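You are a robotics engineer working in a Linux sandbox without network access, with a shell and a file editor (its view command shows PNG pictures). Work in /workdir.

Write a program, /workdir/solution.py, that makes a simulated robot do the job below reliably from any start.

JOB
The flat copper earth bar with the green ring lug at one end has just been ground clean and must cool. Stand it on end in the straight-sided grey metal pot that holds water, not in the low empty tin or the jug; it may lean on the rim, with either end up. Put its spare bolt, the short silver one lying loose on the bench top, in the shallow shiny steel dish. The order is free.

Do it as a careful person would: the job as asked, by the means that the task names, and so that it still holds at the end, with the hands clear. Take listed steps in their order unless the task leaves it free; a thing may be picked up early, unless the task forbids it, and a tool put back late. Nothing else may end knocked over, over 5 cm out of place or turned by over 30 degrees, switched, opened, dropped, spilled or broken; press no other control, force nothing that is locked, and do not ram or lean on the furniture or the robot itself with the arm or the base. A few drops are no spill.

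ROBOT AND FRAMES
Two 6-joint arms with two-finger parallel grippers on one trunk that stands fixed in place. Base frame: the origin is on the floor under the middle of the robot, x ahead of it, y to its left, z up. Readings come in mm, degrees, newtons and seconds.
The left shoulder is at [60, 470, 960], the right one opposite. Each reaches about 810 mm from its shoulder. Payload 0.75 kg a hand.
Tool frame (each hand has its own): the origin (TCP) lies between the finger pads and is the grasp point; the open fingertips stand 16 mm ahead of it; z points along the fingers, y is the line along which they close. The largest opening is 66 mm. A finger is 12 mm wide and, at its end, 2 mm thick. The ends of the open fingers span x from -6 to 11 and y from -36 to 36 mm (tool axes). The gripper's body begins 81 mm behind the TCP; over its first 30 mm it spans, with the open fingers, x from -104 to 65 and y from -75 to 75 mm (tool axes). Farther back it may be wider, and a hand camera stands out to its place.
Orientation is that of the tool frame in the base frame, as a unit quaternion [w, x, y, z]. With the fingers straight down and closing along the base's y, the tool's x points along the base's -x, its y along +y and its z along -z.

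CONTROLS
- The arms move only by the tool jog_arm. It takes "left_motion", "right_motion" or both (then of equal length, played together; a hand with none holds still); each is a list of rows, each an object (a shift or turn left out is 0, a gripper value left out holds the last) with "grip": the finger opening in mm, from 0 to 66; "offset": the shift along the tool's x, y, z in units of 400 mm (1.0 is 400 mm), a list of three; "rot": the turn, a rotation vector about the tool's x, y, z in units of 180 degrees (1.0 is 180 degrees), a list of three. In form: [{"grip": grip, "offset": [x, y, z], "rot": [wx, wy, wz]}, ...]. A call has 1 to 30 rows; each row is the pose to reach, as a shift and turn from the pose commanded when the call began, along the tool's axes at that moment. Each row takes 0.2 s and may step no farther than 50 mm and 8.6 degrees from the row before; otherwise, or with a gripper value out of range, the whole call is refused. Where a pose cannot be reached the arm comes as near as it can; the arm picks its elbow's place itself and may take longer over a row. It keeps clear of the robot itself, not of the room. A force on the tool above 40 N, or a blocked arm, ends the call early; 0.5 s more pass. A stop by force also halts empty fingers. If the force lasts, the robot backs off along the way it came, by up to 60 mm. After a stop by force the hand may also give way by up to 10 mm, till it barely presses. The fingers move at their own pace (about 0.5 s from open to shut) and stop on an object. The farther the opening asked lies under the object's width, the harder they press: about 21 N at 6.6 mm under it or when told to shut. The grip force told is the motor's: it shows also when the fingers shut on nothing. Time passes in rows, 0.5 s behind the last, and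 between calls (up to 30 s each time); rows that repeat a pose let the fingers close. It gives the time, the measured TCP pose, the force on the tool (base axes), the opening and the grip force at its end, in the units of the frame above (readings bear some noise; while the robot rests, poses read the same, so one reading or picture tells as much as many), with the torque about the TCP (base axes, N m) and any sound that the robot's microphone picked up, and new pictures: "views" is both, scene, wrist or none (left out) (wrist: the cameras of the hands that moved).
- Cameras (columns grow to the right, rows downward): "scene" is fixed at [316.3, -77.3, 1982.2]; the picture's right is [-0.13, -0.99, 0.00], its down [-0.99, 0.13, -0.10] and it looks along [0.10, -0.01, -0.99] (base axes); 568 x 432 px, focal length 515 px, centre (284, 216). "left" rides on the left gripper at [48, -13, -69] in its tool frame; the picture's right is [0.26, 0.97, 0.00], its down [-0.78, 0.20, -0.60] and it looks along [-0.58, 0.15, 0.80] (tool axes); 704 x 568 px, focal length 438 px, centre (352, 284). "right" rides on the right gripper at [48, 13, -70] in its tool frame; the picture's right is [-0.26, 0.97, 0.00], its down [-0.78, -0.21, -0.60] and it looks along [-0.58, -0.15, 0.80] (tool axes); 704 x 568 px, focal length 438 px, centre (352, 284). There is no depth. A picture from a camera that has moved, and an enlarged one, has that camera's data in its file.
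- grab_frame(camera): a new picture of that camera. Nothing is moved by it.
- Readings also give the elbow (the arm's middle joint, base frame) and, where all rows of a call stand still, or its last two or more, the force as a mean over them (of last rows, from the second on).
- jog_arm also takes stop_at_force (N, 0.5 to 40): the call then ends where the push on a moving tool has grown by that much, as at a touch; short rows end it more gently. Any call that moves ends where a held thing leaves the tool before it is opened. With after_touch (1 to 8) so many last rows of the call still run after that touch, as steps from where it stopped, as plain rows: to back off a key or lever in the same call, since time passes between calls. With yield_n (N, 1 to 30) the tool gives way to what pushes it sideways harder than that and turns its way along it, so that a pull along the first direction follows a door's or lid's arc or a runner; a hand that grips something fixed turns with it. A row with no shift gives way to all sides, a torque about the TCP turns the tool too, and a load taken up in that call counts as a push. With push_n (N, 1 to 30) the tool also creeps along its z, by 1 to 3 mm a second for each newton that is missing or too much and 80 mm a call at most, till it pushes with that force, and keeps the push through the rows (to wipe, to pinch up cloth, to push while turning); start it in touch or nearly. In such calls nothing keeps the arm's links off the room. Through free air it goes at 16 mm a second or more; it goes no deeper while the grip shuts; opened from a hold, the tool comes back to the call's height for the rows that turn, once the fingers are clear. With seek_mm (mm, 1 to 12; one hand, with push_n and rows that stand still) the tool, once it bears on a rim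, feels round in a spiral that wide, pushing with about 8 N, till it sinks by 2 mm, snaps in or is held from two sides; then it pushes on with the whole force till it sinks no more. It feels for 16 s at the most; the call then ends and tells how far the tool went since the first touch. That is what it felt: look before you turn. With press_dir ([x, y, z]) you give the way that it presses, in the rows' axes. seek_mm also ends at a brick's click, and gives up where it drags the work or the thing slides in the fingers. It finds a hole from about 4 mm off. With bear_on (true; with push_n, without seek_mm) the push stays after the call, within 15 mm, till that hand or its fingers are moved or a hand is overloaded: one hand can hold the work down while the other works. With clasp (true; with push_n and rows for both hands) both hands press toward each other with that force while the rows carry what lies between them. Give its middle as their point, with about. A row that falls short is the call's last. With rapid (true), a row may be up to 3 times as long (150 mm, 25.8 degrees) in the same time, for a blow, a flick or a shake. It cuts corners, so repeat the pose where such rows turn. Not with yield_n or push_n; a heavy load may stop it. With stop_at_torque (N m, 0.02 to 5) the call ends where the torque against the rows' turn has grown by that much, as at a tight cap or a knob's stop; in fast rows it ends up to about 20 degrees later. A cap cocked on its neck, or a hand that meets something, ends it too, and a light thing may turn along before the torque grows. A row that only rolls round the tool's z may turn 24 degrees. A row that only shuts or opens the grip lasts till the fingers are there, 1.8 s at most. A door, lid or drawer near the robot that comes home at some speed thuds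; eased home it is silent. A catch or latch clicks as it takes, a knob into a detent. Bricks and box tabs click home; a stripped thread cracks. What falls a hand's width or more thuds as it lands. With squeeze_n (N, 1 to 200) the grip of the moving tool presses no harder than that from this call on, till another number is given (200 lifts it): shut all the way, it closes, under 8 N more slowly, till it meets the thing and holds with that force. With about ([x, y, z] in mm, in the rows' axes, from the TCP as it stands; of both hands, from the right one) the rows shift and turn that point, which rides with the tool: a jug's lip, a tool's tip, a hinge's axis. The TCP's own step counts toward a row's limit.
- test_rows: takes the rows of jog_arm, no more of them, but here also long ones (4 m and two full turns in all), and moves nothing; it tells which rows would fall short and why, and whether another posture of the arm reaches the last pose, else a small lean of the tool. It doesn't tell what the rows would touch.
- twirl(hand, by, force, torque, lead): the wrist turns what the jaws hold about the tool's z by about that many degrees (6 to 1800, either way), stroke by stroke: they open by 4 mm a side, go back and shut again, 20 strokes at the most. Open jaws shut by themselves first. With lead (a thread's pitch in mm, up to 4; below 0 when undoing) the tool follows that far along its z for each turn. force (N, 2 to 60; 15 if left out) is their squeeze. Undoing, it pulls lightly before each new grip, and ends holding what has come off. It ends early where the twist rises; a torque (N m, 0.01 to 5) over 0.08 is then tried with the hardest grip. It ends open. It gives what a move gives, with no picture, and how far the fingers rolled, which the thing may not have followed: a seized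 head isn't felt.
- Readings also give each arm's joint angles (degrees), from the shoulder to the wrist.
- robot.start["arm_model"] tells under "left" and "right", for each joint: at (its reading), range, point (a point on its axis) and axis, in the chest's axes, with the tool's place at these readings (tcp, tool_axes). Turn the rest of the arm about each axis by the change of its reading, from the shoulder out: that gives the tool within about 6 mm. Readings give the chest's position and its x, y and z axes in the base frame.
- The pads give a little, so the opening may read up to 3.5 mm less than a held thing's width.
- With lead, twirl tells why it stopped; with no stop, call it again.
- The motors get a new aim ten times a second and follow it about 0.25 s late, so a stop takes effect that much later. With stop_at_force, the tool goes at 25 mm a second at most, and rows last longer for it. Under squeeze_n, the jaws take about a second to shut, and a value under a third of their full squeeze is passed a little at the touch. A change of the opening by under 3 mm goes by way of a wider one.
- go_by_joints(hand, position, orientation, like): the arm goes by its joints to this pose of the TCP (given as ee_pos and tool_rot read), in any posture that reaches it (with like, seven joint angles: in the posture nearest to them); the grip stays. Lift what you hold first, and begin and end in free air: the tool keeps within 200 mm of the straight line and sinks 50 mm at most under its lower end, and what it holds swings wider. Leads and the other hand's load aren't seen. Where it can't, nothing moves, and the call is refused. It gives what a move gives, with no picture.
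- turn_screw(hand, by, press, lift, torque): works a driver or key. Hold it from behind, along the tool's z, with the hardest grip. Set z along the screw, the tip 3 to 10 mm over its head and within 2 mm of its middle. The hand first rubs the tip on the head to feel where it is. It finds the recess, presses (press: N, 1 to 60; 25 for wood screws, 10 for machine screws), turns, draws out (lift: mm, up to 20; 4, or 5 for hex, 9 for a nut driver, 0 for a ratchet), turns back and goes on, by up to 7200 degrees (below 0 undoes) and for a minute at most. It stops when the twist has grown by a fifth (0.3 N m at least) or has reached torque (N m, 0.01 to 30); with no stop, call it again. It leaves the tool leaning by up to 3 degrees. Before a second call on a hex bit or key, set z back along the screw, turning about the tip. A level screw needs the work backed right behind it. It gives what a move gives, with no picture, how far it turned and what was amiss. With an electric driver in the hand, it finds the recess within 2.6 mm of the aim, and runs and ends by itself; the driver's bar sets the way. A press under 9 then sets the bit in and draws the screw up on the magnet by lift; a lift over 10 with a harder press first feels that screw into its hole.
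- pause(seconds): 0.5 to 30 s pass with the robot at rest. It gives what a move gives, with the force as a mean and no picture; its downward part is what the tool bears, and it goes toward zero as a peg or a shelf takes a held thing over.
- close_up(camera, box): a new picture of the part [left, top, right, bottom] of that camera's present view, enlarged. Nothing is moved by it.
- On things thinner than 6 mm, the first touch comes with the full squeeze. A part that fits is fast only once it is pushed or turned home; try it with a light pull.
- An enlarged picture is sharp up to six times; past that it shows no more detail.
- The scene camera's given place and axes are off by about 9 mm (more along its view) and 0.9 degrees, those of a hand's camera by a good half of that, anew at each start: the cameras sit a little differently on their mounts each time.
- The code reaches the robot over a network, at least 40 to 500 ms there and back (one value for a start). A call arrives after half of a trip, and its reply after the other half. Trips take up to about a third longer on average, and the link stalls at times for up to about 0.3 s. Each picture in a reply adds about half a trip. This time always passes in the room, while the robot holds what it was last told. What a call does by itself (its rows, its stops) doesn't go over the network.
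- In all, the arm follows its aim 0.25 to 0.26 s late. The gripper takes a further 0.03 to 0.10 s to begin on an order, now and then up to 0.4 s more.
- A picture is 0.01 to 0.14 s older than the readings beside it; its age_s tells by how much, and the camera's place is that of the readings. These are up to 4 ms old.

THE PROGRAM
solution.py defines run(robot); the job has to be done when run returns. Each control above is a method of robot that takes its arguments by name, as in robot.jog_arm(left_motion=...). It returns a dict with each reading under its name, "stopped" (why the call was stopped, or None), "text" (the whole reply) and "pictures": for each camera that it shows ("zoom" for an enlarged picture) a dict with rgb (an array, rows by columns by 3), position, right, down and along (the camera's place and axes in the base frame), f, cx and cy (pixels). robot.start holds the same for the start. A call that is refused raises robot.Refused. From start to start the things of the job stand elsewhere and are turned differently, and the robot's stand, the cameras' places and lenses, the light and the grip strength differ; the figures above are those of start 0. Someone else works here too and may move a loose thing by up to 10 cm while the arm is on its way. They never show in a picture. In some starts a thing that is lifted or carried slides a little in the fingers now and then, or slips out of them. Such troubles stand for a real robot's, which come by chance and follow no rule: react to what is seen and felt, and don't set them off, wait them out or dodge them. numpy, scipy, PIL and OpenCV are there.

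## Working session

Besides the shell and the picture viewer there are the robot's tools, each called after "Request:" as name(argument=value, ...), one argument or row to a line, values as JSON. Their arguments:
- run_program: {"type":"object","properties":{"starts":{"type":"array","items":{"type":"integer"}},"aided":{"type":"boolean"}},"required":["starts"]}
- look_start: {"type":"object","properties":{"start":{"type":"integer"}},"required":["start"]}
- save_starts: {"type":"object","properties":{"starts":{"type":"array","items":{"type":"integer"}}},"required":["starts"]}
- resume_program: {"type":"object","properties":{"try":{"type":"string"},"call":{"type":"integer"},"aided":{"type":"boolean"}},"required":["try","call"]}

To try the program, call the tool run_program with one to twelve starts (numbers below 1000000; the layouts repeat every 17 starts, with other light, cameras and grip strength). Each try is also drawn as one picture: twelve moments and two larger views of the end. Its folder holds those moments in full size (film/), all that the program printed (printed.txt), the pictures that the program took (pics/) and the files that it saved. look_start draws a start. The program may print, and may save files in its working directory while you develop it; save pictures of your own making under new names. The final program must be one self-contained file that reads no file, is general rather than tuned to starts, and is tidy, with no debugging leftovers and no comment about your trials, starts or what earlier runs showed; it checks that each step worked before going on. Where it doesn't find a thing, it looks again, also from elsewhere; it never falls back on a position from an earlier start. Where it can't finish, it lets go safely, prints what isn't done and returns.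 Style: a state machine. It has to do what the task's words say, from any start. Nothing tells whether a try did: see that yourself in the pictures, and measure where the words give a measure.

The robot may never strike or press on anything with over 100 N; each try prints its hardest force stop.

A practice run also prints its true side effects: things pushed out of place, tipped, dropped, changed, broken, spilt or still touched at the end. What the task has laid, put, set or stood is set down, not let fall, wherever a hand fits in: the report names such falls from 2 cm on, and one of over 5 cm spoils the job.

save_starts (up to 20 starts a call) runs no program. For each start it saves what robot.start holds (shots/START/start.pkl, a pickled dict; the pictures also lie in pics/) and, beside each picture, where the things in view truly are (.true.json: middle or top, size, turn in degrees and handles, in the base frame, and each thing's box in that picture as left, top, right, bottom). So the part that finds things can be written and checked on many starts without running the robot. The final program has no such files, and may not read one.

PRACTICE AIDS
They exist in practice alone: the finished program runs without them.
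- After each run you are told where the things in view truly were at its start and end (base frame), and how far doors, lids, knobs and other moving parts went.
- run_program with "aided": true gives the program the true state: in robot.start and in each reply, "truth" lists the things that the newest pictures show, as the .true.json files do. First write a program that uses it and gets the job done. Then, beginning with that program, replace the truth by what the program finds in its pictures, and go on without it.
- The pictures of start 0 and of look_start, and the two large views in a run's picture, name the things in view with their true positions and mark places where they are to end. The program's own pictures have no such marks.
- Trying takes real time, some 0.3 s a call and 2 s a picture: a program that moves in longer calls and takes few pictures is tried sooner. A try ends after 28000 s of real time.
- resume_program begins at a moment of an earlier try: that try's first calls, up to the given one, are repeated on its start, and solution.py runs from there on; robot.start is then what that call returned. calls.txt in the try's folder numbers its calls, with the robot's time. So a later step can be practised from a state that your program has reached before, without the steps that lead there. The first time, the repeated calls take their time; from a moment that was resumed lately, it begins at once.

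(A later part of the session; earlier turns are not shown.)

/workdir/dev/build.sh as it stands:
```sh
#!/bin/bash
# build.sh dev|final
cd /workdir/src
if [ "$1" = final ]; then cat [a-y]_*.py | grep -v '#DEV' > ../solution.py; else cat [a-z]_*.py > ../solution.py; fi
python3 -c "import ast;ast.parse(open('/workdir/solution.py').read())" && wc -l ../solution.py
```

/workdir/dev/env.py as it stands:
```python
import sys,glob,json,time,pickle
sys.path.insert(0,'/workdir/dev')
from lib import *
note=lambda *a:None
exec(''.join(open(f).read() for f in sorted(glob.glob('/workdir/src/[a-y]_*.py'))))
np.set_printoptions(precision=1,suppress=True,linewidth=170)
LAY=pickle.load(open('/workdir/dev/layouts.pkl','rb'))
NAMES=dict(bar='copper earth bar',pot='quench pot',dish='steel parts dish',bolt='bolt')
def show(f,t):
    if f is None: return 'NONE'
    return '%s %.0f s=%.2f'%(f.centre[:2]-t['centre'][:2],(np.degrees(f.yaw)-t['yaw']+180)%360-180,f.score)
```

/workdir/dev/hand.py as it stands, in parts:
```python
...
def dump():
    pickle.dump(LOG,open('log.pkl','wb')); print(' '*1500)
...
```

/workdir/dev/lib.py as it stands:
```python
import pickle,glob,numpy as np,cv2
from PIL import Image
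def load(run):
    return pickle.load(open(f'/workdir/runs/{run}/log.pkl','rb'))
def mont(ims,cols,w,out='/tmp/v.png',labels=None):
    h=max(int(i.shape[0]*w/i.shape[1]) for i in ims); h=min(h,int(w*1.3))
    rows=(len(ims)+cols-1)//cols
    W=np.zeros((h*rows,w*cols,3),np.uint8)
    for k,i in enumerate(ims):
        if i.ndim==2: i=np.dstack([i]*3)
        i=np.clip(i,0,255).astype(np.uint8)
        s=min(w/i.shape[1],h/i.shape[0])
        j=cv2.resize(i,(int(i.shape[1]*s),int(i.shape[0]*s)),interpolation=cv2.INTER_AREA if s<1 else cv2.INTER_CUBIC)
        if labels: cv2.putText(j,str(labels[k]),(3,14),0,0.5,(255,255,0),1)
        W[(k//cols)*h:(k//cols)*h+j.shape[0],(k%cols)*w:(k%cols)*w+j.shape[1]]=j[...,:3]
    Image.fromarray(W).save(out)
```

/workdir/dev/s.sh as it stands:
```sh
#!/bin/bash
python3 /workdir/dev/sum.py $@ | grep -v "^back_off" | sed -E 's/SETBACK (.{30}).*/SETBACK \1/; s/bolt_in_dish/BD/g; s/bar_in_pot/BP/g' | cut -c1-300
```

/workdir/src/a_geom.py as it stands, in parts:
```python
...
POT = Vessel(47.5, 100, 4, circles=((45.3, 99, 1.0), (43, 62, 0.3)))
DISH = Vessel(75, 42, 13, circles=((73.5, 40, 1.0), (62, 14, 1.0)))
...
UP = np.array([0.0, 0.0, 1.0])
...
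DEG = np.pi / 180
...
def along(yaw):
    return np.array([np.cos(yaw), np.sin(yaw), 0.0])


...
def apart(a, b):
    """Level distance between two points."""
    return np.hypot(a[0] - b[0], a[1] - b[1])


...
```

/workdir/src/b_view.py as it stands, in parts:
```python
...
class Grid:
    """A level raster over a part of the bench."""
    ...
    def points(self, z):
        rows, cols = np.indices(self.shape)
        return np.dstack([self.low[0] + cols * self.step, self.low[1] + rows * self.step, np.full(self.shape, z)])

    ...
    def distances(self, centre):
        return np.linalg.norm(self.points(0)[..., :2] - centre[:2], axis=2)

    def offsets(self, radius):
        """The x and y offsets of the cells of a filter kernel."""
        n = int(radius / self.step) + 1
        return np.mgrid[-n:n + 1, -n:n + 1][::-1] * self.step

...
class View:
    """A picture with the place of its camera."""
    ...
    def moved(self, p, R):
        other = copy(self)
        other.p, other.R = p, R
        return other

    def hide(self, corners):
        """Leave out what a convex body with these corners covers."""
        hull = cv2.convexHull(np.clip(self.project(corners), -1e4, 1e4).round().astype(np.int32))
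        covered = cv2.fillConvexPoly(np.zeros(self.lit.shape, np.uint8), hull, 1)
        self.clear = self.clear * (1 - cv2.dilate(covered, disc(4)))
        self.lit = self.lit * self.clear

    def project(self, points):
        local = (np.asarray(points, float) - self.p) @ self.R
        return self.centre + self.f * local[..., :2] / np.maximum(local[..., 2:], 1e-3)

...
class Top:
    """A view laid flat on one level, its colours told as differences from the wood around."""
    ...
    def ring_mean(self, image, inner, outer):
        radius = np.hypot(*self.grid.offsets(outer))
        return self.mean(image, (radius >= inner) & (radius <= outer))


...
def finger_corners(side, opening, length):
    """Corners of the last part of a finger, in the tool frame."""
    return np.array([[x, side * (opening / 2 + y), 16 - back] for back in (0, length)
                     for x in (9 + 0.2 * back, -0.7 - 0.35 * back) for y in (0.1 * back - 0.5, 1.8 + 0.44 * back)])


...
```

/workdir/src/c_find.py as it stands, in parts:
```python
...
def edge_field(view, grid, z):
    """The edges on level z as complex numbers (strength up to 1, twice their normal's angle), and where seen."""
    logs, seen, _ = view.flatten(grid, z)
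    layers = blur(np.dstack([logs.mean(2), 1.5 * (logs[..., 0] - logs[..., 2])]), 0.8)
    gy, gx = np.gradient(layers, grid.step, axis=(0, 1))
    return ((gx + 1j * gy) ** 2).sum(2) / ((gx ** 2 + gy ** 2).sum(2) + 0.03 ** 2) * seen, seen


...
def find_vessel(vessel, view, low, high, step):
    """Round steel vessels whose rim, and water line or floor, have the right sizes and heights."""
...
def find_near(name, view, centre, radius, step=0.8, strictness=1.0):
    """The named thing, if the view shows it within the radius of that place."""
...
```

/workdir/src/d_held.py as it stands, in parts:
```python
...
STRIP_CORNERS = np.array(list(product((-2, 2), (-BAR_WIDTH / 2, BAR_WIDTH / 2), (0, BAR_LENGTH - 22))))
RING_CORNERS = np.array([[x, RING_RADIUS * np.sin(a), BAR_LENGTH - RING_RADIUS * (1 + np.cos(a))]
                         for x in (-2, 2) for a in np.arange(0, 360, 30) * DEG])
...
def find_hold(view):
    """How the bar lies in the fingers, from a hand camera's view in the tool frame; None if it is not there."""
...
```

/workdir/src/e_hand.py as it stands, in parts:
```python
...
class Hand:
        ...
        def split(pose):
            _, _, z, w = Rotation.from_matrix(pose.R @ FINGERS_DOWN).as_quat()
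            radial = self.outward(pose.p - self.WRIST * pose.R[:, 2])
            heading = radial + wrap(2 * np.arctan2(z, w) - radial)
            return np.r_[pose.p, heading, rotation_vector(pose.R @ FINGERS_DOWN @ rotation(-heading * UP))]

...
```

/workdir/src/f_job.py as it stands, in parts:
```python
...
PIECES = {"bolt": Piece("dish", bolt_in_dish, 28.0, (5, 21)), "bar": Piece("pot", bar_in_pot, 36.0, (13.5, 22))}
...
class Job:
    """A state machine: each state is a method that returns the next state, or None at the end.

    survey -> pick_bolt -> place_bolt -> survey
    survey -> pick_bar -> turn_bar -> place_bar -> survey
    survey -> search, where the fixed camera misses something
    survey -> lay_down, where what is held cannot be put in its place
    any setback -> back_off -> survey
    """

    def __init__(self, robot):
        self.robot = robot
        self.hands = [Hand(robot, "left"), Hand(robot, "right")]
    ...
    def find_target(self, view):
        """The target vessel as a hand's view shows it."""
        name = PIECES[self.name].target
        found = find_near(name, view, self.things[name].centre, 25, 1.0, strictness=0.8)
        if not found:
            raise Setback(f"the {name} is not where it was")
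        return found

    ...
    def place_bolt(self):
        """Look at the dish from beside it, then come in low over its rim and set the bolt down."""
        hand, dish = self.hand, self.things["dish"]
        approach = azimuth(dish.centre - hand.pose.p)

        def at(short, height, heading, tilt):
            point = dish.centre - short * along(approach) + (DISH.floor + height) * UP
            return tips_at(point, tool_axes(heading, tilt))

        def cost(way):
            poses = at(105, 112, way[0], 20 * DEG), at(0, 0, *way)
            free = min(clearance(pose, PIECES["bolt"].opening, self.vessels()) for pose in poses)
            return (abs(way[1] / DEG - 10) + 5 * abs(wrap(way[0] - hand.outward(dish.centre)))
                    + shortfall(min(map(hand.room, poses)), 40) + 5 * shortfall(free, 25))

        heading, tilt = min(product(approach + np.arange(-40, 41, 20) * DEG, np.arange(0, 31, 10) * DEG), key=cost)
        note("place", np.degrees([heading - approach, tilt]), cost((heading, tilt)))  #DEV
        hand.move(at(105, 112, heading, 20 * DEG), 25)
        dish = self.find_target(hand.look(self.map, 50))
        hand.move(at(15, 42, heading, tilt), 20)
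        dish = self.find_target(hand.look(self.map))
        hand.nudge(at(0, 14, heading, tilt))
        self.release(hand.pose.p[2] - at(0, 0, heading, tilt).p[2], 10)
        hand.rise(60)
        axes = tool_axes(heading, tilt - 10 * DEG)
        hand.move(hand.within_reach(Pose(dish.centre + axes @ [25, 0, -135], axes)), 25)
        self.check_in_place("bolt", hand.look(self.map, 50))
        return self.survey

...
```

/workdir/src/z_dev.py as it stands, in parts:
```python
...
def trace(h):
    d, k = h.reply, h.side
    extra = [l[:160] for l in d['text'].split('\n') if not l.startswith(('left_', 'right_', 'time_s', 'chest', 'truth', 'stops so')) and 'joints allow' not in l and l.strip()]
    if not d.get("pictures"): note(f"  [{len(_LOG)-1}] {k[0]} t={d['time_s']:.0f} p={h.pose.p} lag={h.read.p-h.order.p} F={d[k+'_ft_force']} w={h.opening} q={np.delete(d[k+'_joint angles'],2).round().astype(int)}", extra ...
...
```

Request:
run_program(
  starts=[52,53,54,55,56,57,64,66,67],
  aided=true,
)

```text
start 52: the program ran to its end; ended at 92 s after 52 calls; force stops 0; side effects: none; picture: runs/025_start52/film.png
truly, at the start (base frame, mm): copper earth bar middle [564.0, 330.0, 862.0], turned -16.0 degrees; quench pot middle [562.0, 137.0, 910.0], turned -164.0 degrees; bolt middle [442.0, -196.0, 868.0], turned 171.0 degrees; steel parts dish middle [508.0, -70.0, 881.0], turned -27.0 degrees
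truly, at the end (base frame, mm): copper earth bar middle [564.0, 330.0, 862.0], turned -16.0 degrees; quench pot middle [562.0, 137.0, 910.0], turned -164.0 degrees; bolt middle [501.0, -74.0, 882.0], turned -132.0 degrees; steel parts dish middle [508.0, -70.0, 881.0], turned -27.0 degrees; vice screw bar middle [333.0, -535.0, 906.0], turned to 0.0 degrees (shut 0.0, open 200.0); vice jaw middle [407.0, -535.0, 930.0], slid to 0.0 (shut 0.0, open 80.0)
truly, parts that move: rag drawer slides from 0 (shut) to 320 (open) mm: 0 at the start, 0 to 0 on the way, 0 at the end; tool drawer slides from 0 (shut) to 320 (open) mm: 0 at the start, 0 to 0 on the way, 0 at the end; vice screw bar turns from 0 (shut) to 200 (open) degrees: 0 at the start, 0 to 0 on the way, 0 at the end; vice jaw slides from 0 (shut) to 80 (open) mm: 0 at the start, 0 to 0 on the way, 0 at the end
The bolt is in the dish.
NOT DONE: the bar is not seen in the pot.

start 53: the program ran to its end; ended at 80 s after 46 calls; force stops 0; side effects: none; picture: runs/025_start53/film.png
truly, at the start (base frame, mm): copper earth bar middle [486.0, 226.0, 862.0], turned 2.0 degrees; quench pot middle [549.0, 103.0, 910.0], turned -175.0 degrees; bolt middle [482.0, -366.0, 868.0], turned 81.0 degrees; steel parts dish middle [470.0, -163.0, 881.0], turned -37.0 degrees
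truly, at the end (base frame, mm): copper earth bar middle [486.0, 226.0, 862.0], turned 2.0 degrees; quench pot middle [549.0, 103.0, 910.0], turned -175.0 degrees; bolt middle [479.0, -162.0, 882.0], turned -129.0 degrees; steel parts dish middle [470.0, -163.0, 881.0], turned -37.0 degrees; vice jaw middle [358.0, -585.0, 930.0], slid to 0.0 (shut 0.0, open 80.0); vice screw bar middle [283.0, -585.0, 906.0], turned to 0.0 degrees (shut 0.0, open 200.0)
truly, parts that move: vice jaw slides from 0 (shut) to 80 (open) mm: 0 at the start, 0 to 0 on the way, 0 at the end; vice screw bar turns from 0 (shut) to 200 (open) degrees: 0 at the start, 0 to 0 on the way, 0 at the end; rag drawer slides from 0 (shut) to 320 (open) mm: 0 at the start, 0 to 0 on the way, 0 at the end; tool drawer slides from 0 (shut) to 320 (open) mm: 0 at the start, 0 to 0 on the way, 0 at the end
The bolt is in the dish.
NOT DONE: the bar is not seen in the pot.

start 54: the program ran to its end; ended at 360 s after 228 calls; force stops 0; side effects: none; picture: runs/025_start54/film.png
truly, at the start (base frame, mm): copper earth bar middle [482.0, 346.0, 862.0], turned -81.0 degrees; quench pot middle [431.0, 102.0, 910.0], turned -115.0 degrees; bolt middle [454.0, -349.0, 868.0], turned 175.0 degrees; steel parts dish middle [502.0, -61.0, 881.0], turned 167.0 degrees
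truly, at the end (base frame, mm): copper earth bar middle [482.0, 346.0, 862.0], turned -81.0 degrees; quench pot middle [431.0, 102.0, 910.0], turned -115.0 degrees; bolt middle [504.0, -64.0, 882.0], turned -127.0 degrees; steel parts dish middle [502.0, -61.0, 881.0], turned 167.0 degrees; vice jaw middle [358.0, -585.0, 930.0], slid to 0.0 (shut 0.0, open 80.0); vice screw bar middle [283.0, -585.0, 906.0], turned to 0.0 degrees (shut 0.0, open 200.0)
truly, parts that move: vice jaw slides from 0 (shut) to 80 (open) mm: 0 at the start, 0 to 0 on the way, 0 at the end; vice screw bar turns from 0 (shut) to 200 (open) degrees: 0 at the start, 0 to 0 on the way, 0 at the end; rag drawer slides from 0 (shut) to 320 (open) mm: 0 at the start, 0 to 0 on the way, 0 at the end; tool drawer slides from 0 (shut) to 320 (open) mm: 0 at the start, 0 to 0 on the way, 0 at the end
pick_bolt: the bolt is not where it was
place_bolt: the dish is not where it was
place_bolt: the dish is not where it was
place_bolt: the dish is not where it was
place_bolt: the dish is not where it was
place_bolt: the dish is not where it was
place_bolt: the dish is not where it was
place_bolt: the dish is not where it was
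place_bolt: the dish is not where it was
The bolt is in the dish.
NOT DONE: the bar is not seen in the pot.

start 55: the program ran to its end; ended at 100 s after 48 calls; force stops 0; side effects: none; picture: runs/025_start55/film.png
truly, at the start (base frame, mm): copper earth bar middle [418.0, 295.0, 862.0], turned 62.0 degrees; quench pot middle [346.0, 72.0, 910.0], turned -86.0 degrees; bolt middle [434.0, -267.0, 868.0], turned 110.0 degrees; steel parts dish middle [373.0, -125.0, 881.0], turned 176.0 degrees; tool drawer middle [483.0, 87.0, 753.0], slid to 0.0 (shut 0.0, open 320.0); sanding block middle [625.0, -75.0, 875.0], turned -32.0 degrees
truly, at the end (base frame, mm): copper earth bar middle [418.0, 295.0, 862.0], turned 62.0 degrees; quench pot middle [346.0, 72.0, 910.0], turned -86.0 degrees; bolt middle [380.0, -118.0, 882.0], turned 72.0 degrees; steel parts dish middle [373.0, -125.0, 881.0], turned 176.0 degrees; vice jaw middle [308.0, -585.0, 930.0], slid to 0.0 (shut 0.0, open 80.0); vice screw bar middle [233.0, -585.0, 906.0], turned to 0.0 degrees (shut 0.0, open 200.0)
truly, parts that move: tool drawer slides from 0 (shut) to 320 (open) mm: 0 at the start, 0 to 0 on the way, 0 at the end; vice jaw slides from 0 (shut) to 80 (open) mm: 0 at the start, 0 to 0 on the way, 0 at the end; vice screw bar turns from 0 (shut) to 200 (open) degrees: 0 at the start, 0 to 0 on the way, 0 at the end; rag drawer slides from 0 (shut) to 320 (open) mm: 0 at the start, 0 to 0 on the way, 0 at the end
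The bolt is in the dish.
NOT DONE: the bar is not seen in the pot.

start 56: the program ran to its end; ended at 83 s after 51 calls; force stops 0; side effects: none; picture: runs/025_start56/film.png
truly, at the start (base frame, mm): copper earth bar middle [473.0, 347.0, 862.0], turned -128.0 degrees; quench pot middle [396.0, 110.0, 910.0], turned -6.0 degrees; bolt middle [418.0, -252.0, 868.0], turned -169.0 degrees; steel parts dish middle [447.0, -136.0, 881.0], turned 95.0 degrees
truly, at the end (base frame, mm): copper earth bar middle [473.0, 347.0, 862.0], turned -128.0 degrees; quench pot middle [396.0, 110.0, 910.0], turned -6.0 degrees; bolt middle [455.0, -136.0, 882.0], turned -141.0 degrees; steel parts dish middle [447.0, -136.0, 881.0], turned 96.0 degrees; vice jaw middle [357.0, -635.0, 930.0], slid to 0.0 (shut 0.0, open 80.0); vice screw bar middle [283.0, -635.0, 906.0], turned to 0.0 degrees (shut 0.0, open 200.0)
truly, parts that move: vice jaw slides from 0 (shut) to 80 (open) mm: 0 at the start, 0 to 0 on the way, 0 at the end; vice screw bar turns from 0 (shut) to 200 (open) degrees: 0 at the start, 0 to 0 on the way, 0 at the end; rag drawer slides from 0 (shut) to 320 (open) mm: 0 at the start, 0 to 0 on the way, 0 at the end; tool drawer slides from 0 (shut) to 320 (open) mm: 0 at the start, 0 to 0 on the way, 0 at the end
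The bolt is in the dish.
NOT DONE: the bar is not seen in the pot.

start 57: the program ran to its end; ended at 78 s after 47 calls; force stops 0; side effects: none; picture: runs/025_start57/film.png
truly, at the start (base frame, mm): copper earth bar middle [418.0, 309.0, 862.0], turned -104.0 degrees; quench pot middle [435.0, 54.0, 910.0], turned -6.0 degrees; bolt middle [514.0, -375.0, 868.0], turned 134.0 degrees; steel parts dish middle [398.0, -220.0, 881.0], turned 119.0 degrees; sanding block middle [625.0, -125.0, 875.0], turned -32.0 degrees; tool drawer middle [483.0, 37.0, 753.0], slid to 0.0 (shut 0.0, open 320.0)
truly, at the end (base frame, mm): copper earth bar middle [418.0, 309.0, 862.0], turned -104.0 degrees; quench pot middle [435.0, 54.0, 910.0], turned -6.0 degrees; bolt middle [401.0, -226.0, 882.0], turned -92.0 degrees; steel parts dish middle [398.0, -220.0, 881.0], turned 119.0 degrees; vice jaw middle [308.0, -635.0, 930.0], slid to 0.0 (shut 0.0, open 80.0); vice screw bar middle [233.0, -635.0, 906.0], turned to 0.0 degrees (shut 0.0, open 200.0)
truly, parts that move: tool drawer slides from 0 (shut) to 320 (open) mm: 0 at the start, 0 to 0 on the way, 0 at the end; vice jaw slides from 0 (shut) to 80 (open) mm: 0 at the start, 0 to 0 on the way, 0 at the end; vice screw bar turns from 0 (shut) to 200 (open) degrees: 0 at the start, 0 to 0 on the way, 0 at the end; rag drawer slides from 0 (shut) to 320 (open) mm: 0 at the start, 0 to 0 on the way, 0 at the end; stone cover catch turns from 0 (shut) to 90 (open) degrees: 0 at the start, 0 to 0 on the way, 0 at the end; stone cover turns from 0 (shut) to 85 (open) degrees: 0 at the start, 0 to 0 on the way, 0 at the end
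The bolt is in the dish.
NOT DONE: the bar is not seen in the pot.

start 64: the program ran to its end; ended at 90 s after 46 calls; force stops 0; side effects: none; picture: runs/025_start64/film.png
truly, at the start (base frame, mm): copper earth bar middle [523.0, 325.0, 862.0], turned 148.0 degrees; quench pot middle [460.0, 76.0, 910.0], turned 3.0 degrees; bolt middle [443.0, -212.0, 868.0], turned 0.0 degrees; steel parts dish middle [428.0, -82.0, 881.0], turned 79.0 degrees
truly, at the end (base frame, mm): copper earth bar middle [523.0, 325.0, 862.0], turned 148.0 degrees; quench pot middle [460.0, 76.0, 910.0], turned 3.0 degrees; bolt middle [424.0, -78.0, 882.0], turned -128.0 degrees; steel parts dish middle [428.0, -82.0, 881.0], turned 79.0 degrees; vice jaw middle [357.0, -585.0, 930.0], slid to 0.0 (shut 0.0, open 80.0); vice screw bar middle [283.0, -585.0, 906.0], turned to 0.0 degrees (shut 0.0, open 200.0)
truly, parts that move: vice jaw slides from 0 (shut) to 80 (open) mm: 0 at the start, 0 to 0 on the way, 0 at the end; vice screw bar turns from 0 (shut) to 200 (open) degrees: 0 at the start, 0 to 0 on the way, 0 at the end; rag drawer slides from 0 (shut) to 320 (open) mm: 0 at the start, 0 to 0 on the way, 0 at the end; tool drawer slides from 0 (shut) to 320 (open) mm: 0 at the start, 0 to 0 on the way, 0 at the end
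The bolt is in the dish.
NOT DONE: the bar is not seen in the pot.

start 66: the program ran to its end; ended at 128 s after 73 calls; force stops 0; side effects: none; picture: runs/025_start66/film.png
truly, at the start (base frame, mm): copper earth bar middle [530.0, 173.0, 862.0], turned -109.0 degrees; quench pot middle [467.0, 4.0, 910.0], turned 146.0 degrees; bolt middle [419.0, -411.0, 868.0], turned -83.0 degrees; steel parts dish middle [492.0, -175.0, 881.0], turned 81.0 degrees; stone cover middle [425.0, 717.0, 975.0], turned to 0.0 degrees (shut 0.0, open 85.0); grinding wheel middle [420.0, 747.0, 975.0], turned to 0.0 degrees (shut 0.0, open 360.0)
truly, at the end (base frame, mm): copper earth bar middle [530.0, 173.0, 862.0], turned -109.0 degrees; quench pot middle [467.0, 4.0, 910.0], turned 146.0 degrees; bolt middle [491.0, -178.0, 881.0], turned -142.0 degrees; steel parts dish middle [492.0, -175.0, 881.0], turned 81.0 degrees; vice jaw middle [357.0, -635.0, 930.0], slid to 0.0 (shut 0.0, open 80.0); vice screw bar middle [283.0, -635.0, 906.0], turned to 0.0 degrees (shut 0.0, open 200.0); stone cover middle [425.0, 717.0, 975.0], turned to 0.0 degrees (shut 0.0, open 85.0); grinding wheel middle [420.0, 747.0, 975.0], turned to 0.0 degrees (shut 0.0, open 360.0)
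truly, parts that move: stone cover turns from 0 (shut) to 85 (open) degrees: 0 at the start, 0 to 0 on the way, 0 at the end; grinding wheel turns from 0 (shut) to 360 (open) degrees: 0 at the start, 0 to 0 on the way, 0 at the end; vice jaw slides from 0 (shut) to 80 (open) mm: 0 at the start, 0 to 0 on the way, 0 at the end; vice screw bar turns from 0 (shut) to 200 (open) degrees: 0 at the start, 0 to 0 on the way, 0 at the end; rag drawer slides from 0 (shut) to 320 (open) mm: 0 at the start, 0 to 0 on the way, 0 at the end; tool drawer slides from 0 (shut) to 320 (open) mm: 0 at the start, 0 to 0 on the way, 0 at the end
place_bolt: the bolt has slipped out of the fingers
The bolt is in the dish.
NOT DONE: the bar is not seen in the pot.

start 67: the program ran to its end; ended at 145 s after 80 calls; force stops 0; side effects: none; picture: runs/025_start67/film.png
truly, at the start (base frame, mm): copper earth bar middle [429.0, 309.0, 862.0], turned 129.0 degrees; quench pot middle [401.0, 34.0, 910.0], turned -176.0 degrees; bolt middle [601.0, -399.0, 868.0], turned -92.0 degrees; steel parts dish middle [511.0, -162.0, 881.0], turned 177.0 degrees
truly, at the end (base frame, mm): copper earth bar middle [429.0, 309.0, 862.0], turned 129.0 degrees; quench pot middle [401.0, 34.0, 910.0], turned -176.0 degrees; bolt middle [519.0, -160.0, 881.0], turned 32.0 degrees; steel parts dish middle [511.0, -162.0, 881.0], turned 177.0 degrees; vice jaw middle [357.0, -635.0, 930.0], slid to 0.0 (shut 0.0, open 80.0); vice screw bar middle [283.0, -635.0, 906.0], turned to 0.0 degrees (shut 0.0, open 200.0)
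truly, parts that move: vice jaw slides from 0 (shut) to 80 (open) mm: 0 at the start, 0 to 0 on the way, 0 at the end; vice screw bar turns from 0 (shut) to 200 (open) degrees: 0 at the start, 0 to 0 on the way, 0 at the end; rag drawer slides from 0 (shut) to 320 (open) mm: 0 at the start, 0 to 0 on the way, 0 at the end; tool drawer slides from 0 (shut) to 320 (open) mm: 0 at the start, 0 to 0 on the way, 0 at the end
pick_bolt: the bolt has slipped out of the fingers
back_off: the right arm was stopped: stopped in row 1 (right hand): the held thing left the tool; the commanded pose is now the measured one
place_bolt: the dish is not where it was
The bolt is in the dish.
NOT DONE: the bar is not seen in the pot.
```

```bash
cd /workdir; dev/s.sh 025 | grep -E "^(####|place_bolt|lay_down)" | sed -E 's/\[[0-9]+\]!\[[^]]*\]//g; s/place_bolt: place//' | tr '\n' ' ' | sed 's/####/\n/g; s/SETBACK the dish is not where it was/XX/g' | cut -c1-900; grep -E "pic \['right|== place|find dish" runs/025_start54/trace.txt | sed -E 's/ +/ /g'| sed -n '/== place/,$p' | head -12 | cut -c1-130;  grep -E "pic \['right|== place|find dish" runs/025_start67/trace.txt | sed -E 's/ +/ /g'| sed -n '/== place/,$p' | head -12 | cut -c1-130
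```

```text
 025_start52  [-20. 20.] 12.82 dish=0.47 dish=0.4 touch 1.23 BD 0.62  
 025_start53  [-40. 10.] 1.26 dish=0.36 dish=0.44 touch 5.89 BD 0.64  
 025_start54  [-40. 20.] 13.08 dish=0.35 dish=0.26 XX   [-40. 20.] 12.71 dish=0.34 dish=0.25 XX   [-40. 20.] 12.7 dish=0.34 dish=0.25 XX   [-40. 20.] 12.7 dish=0.34 dish=0.25 XX  lay_down: touch 2.66   [-40. 20.] 13.17 dish=0.35 dish=0.26 XX   [-40. 20.] 12.7 dish=0.34 dish=0.25 XX   [-40. 20.] 12.7 dish=0.34 dish=0.25 XX   [-40. 20.] 12.71 dish=0.34 dish=0.25 XX  lay_down: touch 2.46   [-40. 20.] 13.21 dish=0.35 dish=0.27 touch 4.77 BD 0.64  
 025_start55  [-40. 10.] 1.91 dish=0.39 dish=0.3 touch 5.11 BD 0.58  
 025_start56  [-40. 10.] 0.21 dish=0.44 dish=0.31 touch 5.01 BD 0.73  
 025_start57  [-40. 10.] 4.47 dish=0.28 dish=0.31 touch 1.99 BD 0.66  
 025_start64  [-40. 10.] 0.49 dish=0.44 dish=0.44 touch 5.15 BD 0.57  
 025_start66  [-40. 10.] 0.35  SETBACK the bolt has slipped out of th  [-20. 10.] 0.51 dish=0.49 dish=0.55 touch 2.97 BD 0.61  
 025_start67  [-40. 10.] 3.08 dish=0.34 dish=0.26 XX   [-40. 10.] 0.18 dish=0.3 dish=0.38 touch 4.82 BD 0.68  
== place_bolt
 [42] pic ['right'] [('bolt', [500.0, -174.0, 989.0], -130.0, 11, [976.0, 1002.0])]
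find dish [(array([500., -49.]), 0, 0.35)]
 [45] pic ['right'] [('bolt', [496.0, -84.0, 920.0], -129.0, 10, [908.0, 933.0])]
find dish [(array([500., -50.]), 0, 0.26)]
find dish [(array([500., -48.]), 0, 0.72)]
== place_bolt
 [54] pic ['right'] [('bolt', [477.0, -171.0, 990.0], -141.0, 10, [977.0, 1003.0])]
find dish [(array([500., -49.]), 0, 0.34)]
 [57] pic ['right'] [('bolt', [493.0, -82.0, 922.0], -141.0, 10, [909.0, 934.0])]
find dish [(array([500., -49.]), 0, 0.25)]
find dish [(array([500., -48.]), 0, 0.72)]
== place_bolt
 [54] pic ['right'] [('bolt', [544.0, -262.0, 974.0], 65.0, 58, [959.0, 990.0])]
find dish [(array([ 509., -182.]), 0, 0.34)]
 [57] pic ['right'] [('bolt', [516.0, -176.0, 925.0], 65.0, 57, [912.0, 937.0])]
find dish [(array([ 514., -181.]), 0, 0.26)]
find dish [(array([ 510., -182.]), 0, 0.68)]
== place_bolt
 [66] pic ['right'] [('bolt', [482.0, -261.0, 998.0], 32.0, 55, [980.0, 1016.0])]
find dish [(array([ 511., -182.]), 0, 0.3)]
 [69] pic ['right'] [('bolt', [511.0, -178.0, 923.0], 32.0, 54, [909.0, 937.0])]
find dish [(array([ 511., -183.]), 0, 0.38)]
 [87] pic ['right'] [('bolt', [519.0, -160.0, 881.0], 32.0, 60, [869.0, 894.0])]
```

```bash
cd /workdir/dev; cat > dishviews.py <<'E'
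from env import *
import re
def getview(L,i):
    o=L[i][1]; side=list(o['pictures'])[0]; k=L[i+1][1]
    v=View(o['pictures'][side]).moved(k['lp'],k['lR'])
    for s in (-1,1): v.hide(finger_corners(s,o[side+'_grip_width'],65))
    return v,k
def collect(pat,state='place_bolt',name='dish',most=4):
    out=[]
    for d in sorted(glob.glob('/workdir/runs/'+pat)):
        T=open(d+'/trace.txt').read().split('\n'); L=None; st=None; n=0
        for l in T:
            if l.startswith('=='): st=l[3:]; j=0
            m=re.match(r" +\[(\d+)\] pic \['(\w+)",l)
            if m: i,cam=int(m[1]),m[2]
            m=re.match(r'find %s \[\(array\(\[([^]]*)\]\), \S+ ([\d.]+)'%name,l)
            if m and st==state and n<most:
                L=L or pickle.load(open(d+'/log.pkl','rb')); v,k=getview(L,i)
                out.append((d[14:]+':%d'%i,j,v,k,np.r_[np.array(m[1].split(','),float),860],float(m[2]))); n+=1; j+=1
    return out
if __name__=='__main__':
    D=collect('025*',most=2); pickle.dump(D,open('/tmp/D.pkl','wb'))
    ims=[]
    for tag,j,v,k,c,s in D:
        if tag[9:11] not in ('54','57','67','52'): continue
        w=v.moved(k['p'],k['R']); im=(v.rgb*(0.5+0.5*v.clear[...,None])).astype(np.uint8)
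        for r,z,_ in DISH.circles:
            for p in w.project([c+r*along(a)+z*UP for a in np.arange(0,360,10)*DEG]): cv2.circle(im,tuple(np.clip(p,-99,999).astype(int).tolist()),3,(255,0,0),-1)
        ims.append(im)
    mont(ims,4,350)
E
python3 dishviews.py
```

```text
(no output)
```

View /tmp/v.png

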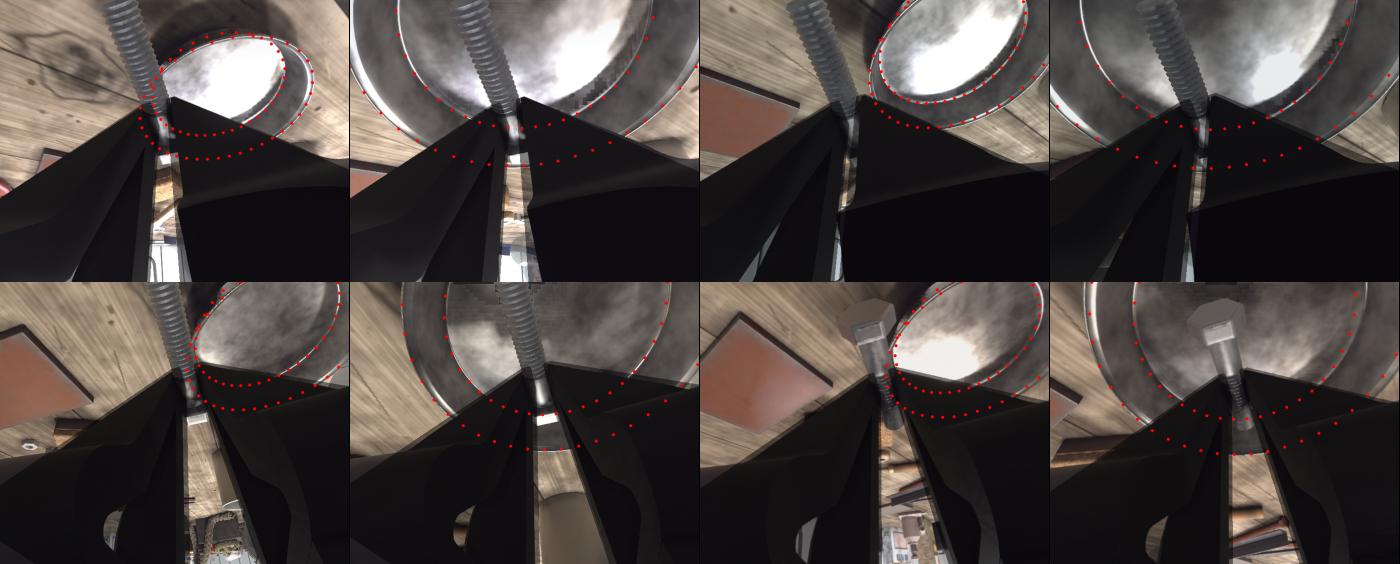

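```bash
cd /workdir/dev; cat > t_dish3.py <<'E'
from dishviews import *
def cs(view,grid,radius,z,floor):
    field, seen = edge_field(view, grid, z)
    dx, dy = grid.offsets(radius + 5)
    weight = np.exp(-0.5 * ((np.hypot(dx, dy) - radius) / max(1.5, grid.step)) ** 2); weight /= weight.sum()
    sh=fftconvolve(seen, weight, "same"); raw=fftconvolve(field, weight * np.exp(-2j * np.arctan2(dy, dx)), "same").real
    return raw,sh
def ev(D,vessel):
    R={}
    for tag,j,v,k,c,s in D:
        w=v.moved(k['p'],k['R']); grid=Grid(c-125-vessel.radius,c+125+vessel.radius,1.0)
        top=Top(w,grid,860+vessel.height); f=1 - 0.5 * top.ring_mean(np.maximum(1 - 1.5 * top.steel, 0) * top.seen, 0, 0.85 * vessel.radius)
        P=[cs(w,grid,r,860+z,0) for r,z,_ in vessel.circles]; W=[x for _,_,x in vessel.circles]; dist=grid.distances(c)
        for fl in (0.55,0.4,0.3):
            sc=np.average([a/np.maximum(b,fl) for a,b in P],0,W)
            for nm,S in (('steel',sc*f),('plain',sc)):
                R.setdefault((fl,nm,min(j,2)),[]).append((S[dist<8].max(),S[(dist>15)&(dist<125)].max()))
    for k,v in sorted(R.items()):
        v=np.array(v); print(k,len(v),'true',np.sort(v[:,0])[:4].round(2).tolist(),'med %.2f'%np.median(v[:,0]),'null',np.sort(v[:,1])[::-1][:4].round(2).tolist())
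print('dish'); ev(collect('025*',most=2),DISH)
print('dish old'); ev(collect('01[58]*',most=2),DISH)
print('pot'); ev(collect('01[58]*','place_bar','pot',3),POT)
E
python3 t_dish3.py
```

```text
dish
(0.3, 'plain', 0) 9 true [0.47, 0.5, 0.54, 0.56] med 0.62 null [0.48, 0.46, 0.45, 0.45]
(0.3, 'plain', 1) 9 true [0.5, 0.55, 0.56, 0.59] med 0.60 null [0.51, 0.43, 0.42, 0.41]
(0.3, 'steel', 0) 9 true [0.47, 0.49, 0.54, 0.54] med 0.62 null [0.48, 0.45, 0.45, 0.44]
(0.3, 'steel', 1) 9 true [0.39, 0.53, 0.55, 0.59] med 0.59 null [0.51, 0.43, 0.42, 0.41]
(0.4, 'plain', 0) 9 true [0.47, 0.5, 0.5, 0.52] med 0.62 null [0.46, 0.45, 0.43, 0.4]
(0.4, 'plain', 1) 9 true [0.45, 0.47, 0.52, 0.54] med 0.54 null [0.45, 0.38, 0.38, 0.37]
(0.4, 'steel', 0) 9 true [0.47, 0.49, 0.49, 0.51] med 0.62 null [0.45, 0.44, 0.43, 0.4]
(0.4, 'steel', 1) 9 true [0.35, 0.46, 0.51, 0.52] med 0.54 null [0.45, 0.38, 0.38, 0.36]
(0.55, 'plain', 0) 9 true [0.4, 0.46, 0.47, 0.5] med 0.57 null [0.46, 0.39, 0.38, 0.37]
(0.55, 'plain', 1) 9 true [0.34, 0.35, 0.39, 0.41] med 0.41 null [0.33, 0.32, 0.3, 0.28]
(0.55, 'steel', 0) 9 true [0.4, 0.45, 0.47, 0.49] med 0.57 null [0.45, 0.37, 0.37, 0.36]
(0.55, 'steel', 1) 9 true [0.27, 0.34, 0.39, 0.4] med 0.40 null [0.33, 0.31, 0.29, 0.28]
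dish old
(0.3, 'plain', 0) 15 true [0.56, 0.58, 0.6, 0.61] med 0.63 null [0.38, 0.38, 0.34, 0.33]
(0.3, 'plain', 1) 15 true [0.53, 0.6, 0.61, 0.62] med 0.65 null [0.4, 0.39, 0.35, 0.34]
(0.3, 'steel', 0) 15 true [0.56, 0.57, 0.58, 0.59] med 0.63 null [0.38, 0.38, 0.33, 0.33]
(0.3, 'steel', 1) 15 true [0.52, 0.6, 0.6, 0.61] med 0.64 null [0.4, 0.39, 0.34, 0.33]
(0.4, 'plain', 0) 15 true [0.56, 0.58, 0.6, 0.61] med 0.63 null [0.38, 0.38, 0.34, 0.33]
(0.4, 'plain', 1) 15 true [0.53, 0.58, 0.59, 0.59] med 0.63 null [0.39, 0.35, 0.33, 0.32]
(0.4, 'steel', 0) 15 true [0.56, 0.57, 0.58, 0.59] med 0.63 null [0.38, 0.38, 0.33, 0.33]
(0.4, 'steel', 1) 15 true [0.52, 0.57, 0.58, 0.59] med 0.63 null [0.39, 0.35, 0.32, 0.32]
(0.55, 'plain', 0) 15 true [0.56, 0.56, 0.57, 0.58] med 0.60 null [0.35, 0.35, 0.34, 0.33]
(0.55, 'plain', 1) 15 true [0.43, 0.44, 0.46, 0.47] med 0.52 null [0.31, 0.28, 0.26, 0.26]
(0.55, 'steel', 0) 15 true [0.55, 0.56, 0.56, 0.56] med 0.60 null [0.35, 0.35, 0.33, 0.32]
(0.55, 'steel', 1) 15 true [0.42, 0.44, 0.45, 0.47] med 0.51 null [0.31, 0.28, 0.26, 0.25]
pot
(0.3, 'plain', 0) 16 true [0.48, 0.51, 0.52, 0.53] med 0.60 null [0.53, 0.49, 0.47, 0.43]
(0.3, 'plain', 1) 16 true [0.53, 0.58, 0.61, 0.61] med 0.66 null [0.53, 0.46, 0.46, 0.45]
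(0.3, 'plain', 2) 16 true [0.58, 0.61, 0.63, 0.66] med 0.68 null [0.65, 0.48, 0.45, 0.44]
(0.3, 'steel', 0) 16 true [0.44, 0.44, 0.44, 0.46] med 0.50 null [0.53, 0.49, 0.39, 0.38]
(0.3, 'steel', 1) 16 true [0.48, 0.52, 0.54, 0.55] med 0.59 null [0.53, 0.46, 0.44, 0.43]
(0.3, 'steel', 2) 16 true [0.55, 0.6, 0.61, 0.63] med 0.65 null [0.65, 0.43, 0.43, 0.42]
(0.4, 'plain', 0) 16 true [0.48, 0.51, 0.52, 0.53] med 0.60 null [0.5, 0.49, 0.47, 0.43]
(0.4, 'plain', 1) 16 true [0.52, 0.58, 0.61, 0.61] med 0.66 null [0.53, 0.46, 0.42, 0.41]
(0.4, 'plain', 2) 16 true [0.58, 0.61, 0.63, 0.66] med 0.68 null [0.6, 0.45, 0.44, 0.43]
(0.4, 'steel', 0) 16 true [0.44, 0.44, 0.44, 0.46] med 0.50 null [0.5, 0.49, 0.39, 0.38]
(0.4, 'steel', 1) 16 true [0.48, 0.52, 0.54, 0.55] med 0.59 null [0.53, 0.46, 0.38, 0.35]
(0.4, 'steel', 2) 16 true [0.55, 0.6, 0.61, 0.63] med 0.65 null [0.56, 0.43, 0.42, 0.42]
(0.55, 'plain', 0) 16 true [0.44, 0.51, 0.52, 0.53] med 0.60 null [0.49, 0.47, 0.4, 0.39]
(0.55, 'plain', 1) 16 true [0.46, 0.58, 0.61, 0.61] med 0.66 null [0.46, 0.45, 0.4, 0.4]
(0.55, 'plain', 2) 16 true [0.58, 0.58, 0.63, 0.66] med 0.68 null [0.45, 0.44, 0.44, 0.43]
(0.55, 'steel', 0) 16 true [0.4, 0.44, 0.44, 0.46] med 0.50 null [0.49, 0.4, 0.38, 0.34]
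(0.55, 'steel', 1) 16 true [0.43, 0.52, 0.54, 0.55] med 0.59 null [0.46, 0.45, 0.34, 0.33]
(0.55, 'steel', 2) 16 true [0.55, 0.57, 0.61, 0.63] med 0.65 null [0.43, 0.42, 0.42, 0.41]
```

```bash
cd /workdir/dev; cat > t_dish4.py <<'E'
from dishviews import *
def ev(D,vessel,bar):
    out=[]
    for tag,j,v,k,c,s in D:
        if bar:
            hold=find_hold(v)
            for corners in (STRIP_CORNERS, RING_CORNERS): v.hide(hold.points(corners))
        w=v.moved(k['p'],k['R']); t=time.time()
        F=find_vessel(vessel,w,c[:2]-110,c[:2]+110,1.2); t=time.time()-t
        out.append((round(F[0].score-F[1].score,2),tag,j,'d=%.0f'%apart(F[0].centre,c),'s=%.2f'%F[0].score,'2nd %.2f at %.0f'%(F[1].score,apart(F[1].centre,c)),'%.1fs'%t))
    for o in sorted(out)[:7]: print(o)
    print('max d',max(o[3] for o in out),'min s',min(o[4] for o in out),len(out))
ev(collect('025*',most=2),DISH,0); ev(collect('01[58]*','place_bar','pot',3),POT,1)
E
python3 t_dish4.py
```

```text
(0.08, '025_start54:45', 1, 'd=2', 's=0.24', '2nd 0.16 at 157', '0.1s')
(0.15, '025_start67:57', 1, 'd=0', 's=0.33', '2nd 0.18 at 147', '0.1s')
(0.19, '025_start57:32', 1, 'd=0', 's=0.39', '2nd 0.19 at 32', '0.1s')
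(0.21, '025_start56:31', 1, 'd=0', 's=0.39', '2nd 0.17 at 29', '0.2s')
(0.22, '025_start52:33', 1, 'd=0', 's=0.40', '2nd 0.18 at 53', '0.1s')
(0.24, '025_start55:32', 1, 'd=1', 's=0.41', '2nd 0.16 at 42', '0.1s')
(0.24, '025_start64:31', 1, 'd=1', 's=0.43', '2nd 0.19 at 26', '0.1s')
max d d=2 min s s=0.24 18
(0.1, '018_start52:99', 2, 'd=0', 's=0.56', '2nd 0.46 at 145', '0.1s')
(0.15, '018_start59:86', 1, 'd=1', 's=0.41', '2nd 0.26 at 156', '0.1s')
(0.17, '018_start49:144', 2, 'd=1', 's=0.60', '2nd 0.42 at 95', '0.1s')
(0.18, '018_start52:96', 1, 'd=1', 's=0.71', '2nd 0.53 at 148', '0.1s')
(0.18, '018_start59:83', 0, 'd=1', 's=0.42', '2nd 0.24 at 155', '0.1s')
(0.21, '018_start49:141', 1, 'd=1', 's=0.72', '2nd 0.51 at 114', '0.1s')
(0.25, '015_start47:116', 1, 'd=0', 's=0.67', '2nd 0.42 at 111', '0.1s')
max d d=1 min s s=0.41 48
```

```bash
cd /workdir; python3 - <<'E'
def sub(f,a,b):
    s=open(f).read(); assert s.count(a)==1,(f,a,s.count(a)); open(f,'w').write(s.replace(a,b))
J='src/f_job.py'
sub(J,'''        """The target vessel as a hand's view shows it."""
        name = PIECES[self.name].target
        found = find_near(name, view, self.things[name].centre, 25, 1.0, strictness=0.8)
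        if not found:
''','''        """The target vessel in a hand's view, which shows only a part of it: the best fit far around has to be near."""
        name = PIECES[self.name].target
        found = find_near(name, view, self.things[name].centre, 110, 1.2, strictness=0.5)
        if not found or apart(found.centre, self.things[name].centre) > 25:
''')
sub(J,'approach + np.arange(-40, 41, 20) * DEG','approach + np.arange(-20, 41, 20) * DEG')
E
dev/build.sh dev; grep -A22 "== lay_down" runs/025_start54/trace.txt | sed -E 's/ +/ /g; s/ q=\[[^]]*\]//' | cut -c1-140 | head -24
```

```text
1195 ../solution.py
== lay_down
 [89] r t=135 p=[ 512.4 -357. 1011.2] lag=[ 0.1 -0.4 3.9] F=[4.1, 1.3, 7.5] w=8.7 
 [90] pic ['right'] [('bolt', [503.0, -369.0, 999.0], 177.0, 0, [991.0, 1007.0])]
look [-1.1 13.6 1. ] [-1. -0.5 -0.9] (210, 191) pose [ 513.8 -356.8 1009.7]
 [92] r t=140 p=[ 513.6 -355.8 901.8] lag=[1.3 0.8 4.5] F=[4.6, 0.6, 5.9] w=8.7 
 [93] r t=141 p=[ 512.9 -354.7 899.8] lag=[0.6 1.9 2.5] F=[-3.8, 0.2, 1.3] w=9.3 
 [94] r t=142 p=[ 513.5 -354.6 891.7] lag=[1.2 2. 4.4] F=[5.3, 1.4, 6.0] w=9.3 
 [95] r t=143 p=[ 513.4 -354.6 891.4] lag=[1.1 2. 4.1] F=[4.1, 0.8, 5.1] w=9.3 
 [96] r t=144 p=[ 512.9 -354.7 891.3] lag=[0.6 1.9 4. ] F=[2.7, 0.3, 5.4] w=9.3 
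 [97] r t=145 p=[ 512.8 -354.8 891. ] lag=[0.5 1.8 3.7] F=[2.1, 0.1, 5.0] w=9.3 
 [98] pic ['right'] [('bolt', [502.0, -367.0, 881.0], 177.0, 1, [872.0, 889.0])]
look [-2. 13.7 3.1] [-1.1 0.1 -0.6] (136, 113) pose [ 511.7 -354.7 892.9]
 [100] r t=148 p=[ 512.4 -354.5 892. ] lag=[1. 2. 4.6] F=[4.2, 0.8, 6.9] w=9.3 
 [101] r t=149 p=[ 512.5 -354.3 889.1] lag=[1.1 2.2 3.7] F=[2.3, 0.6, 6.0] w=9.3 
 [102] r t=150 p=[ 513. -354.2 887.3] lag=[1.6 2.3 3.9] F=[4.5, 0.9, 7.0] w=9.3 
 [103] r t=151 p=[ 513. -354.4 885.1] lag=[1.6 2.1 3.7] F=[2.6, 1.2, 5.7] w=9.3 
 [104] r t=152 p=[ 513. -354.2 882.4] lag=[1.6 2.3 3. ] F=[5.7, 0.9, 5.6] w=9.3 
 [105] r t=153 p=[ 513.1 -354.1 881. ] lag=[1.7 2.4 3.6] F=[4.2, 0.4, 6.6] w=9.3 
 [106] r t=154 p=[ 513.3 -354.1 880.2] lag=[1.9 2.4 4.8] F=[1.5, -0.8, 9.8] w=9.3 
 [107] r t=155 p=[ 513.4 -354.2 880. ] lag=[2. 2.3 6.6] F=[7.9, 1.9, 14.4] w=9.3 
 [108] r t=156 p=[ 513.8 -354.1 880. ] lag=[2.4 2.4 8.6] F=[4.4, 0.4, 15.7] w=9.3 
 [109] r t=157 p=[ 513.6 -354.1 880.2] lag=[2.2 2.4 1.8] F=[-1.8, -0.7, 3.0] w=9.3 
touch 2.66
--
```

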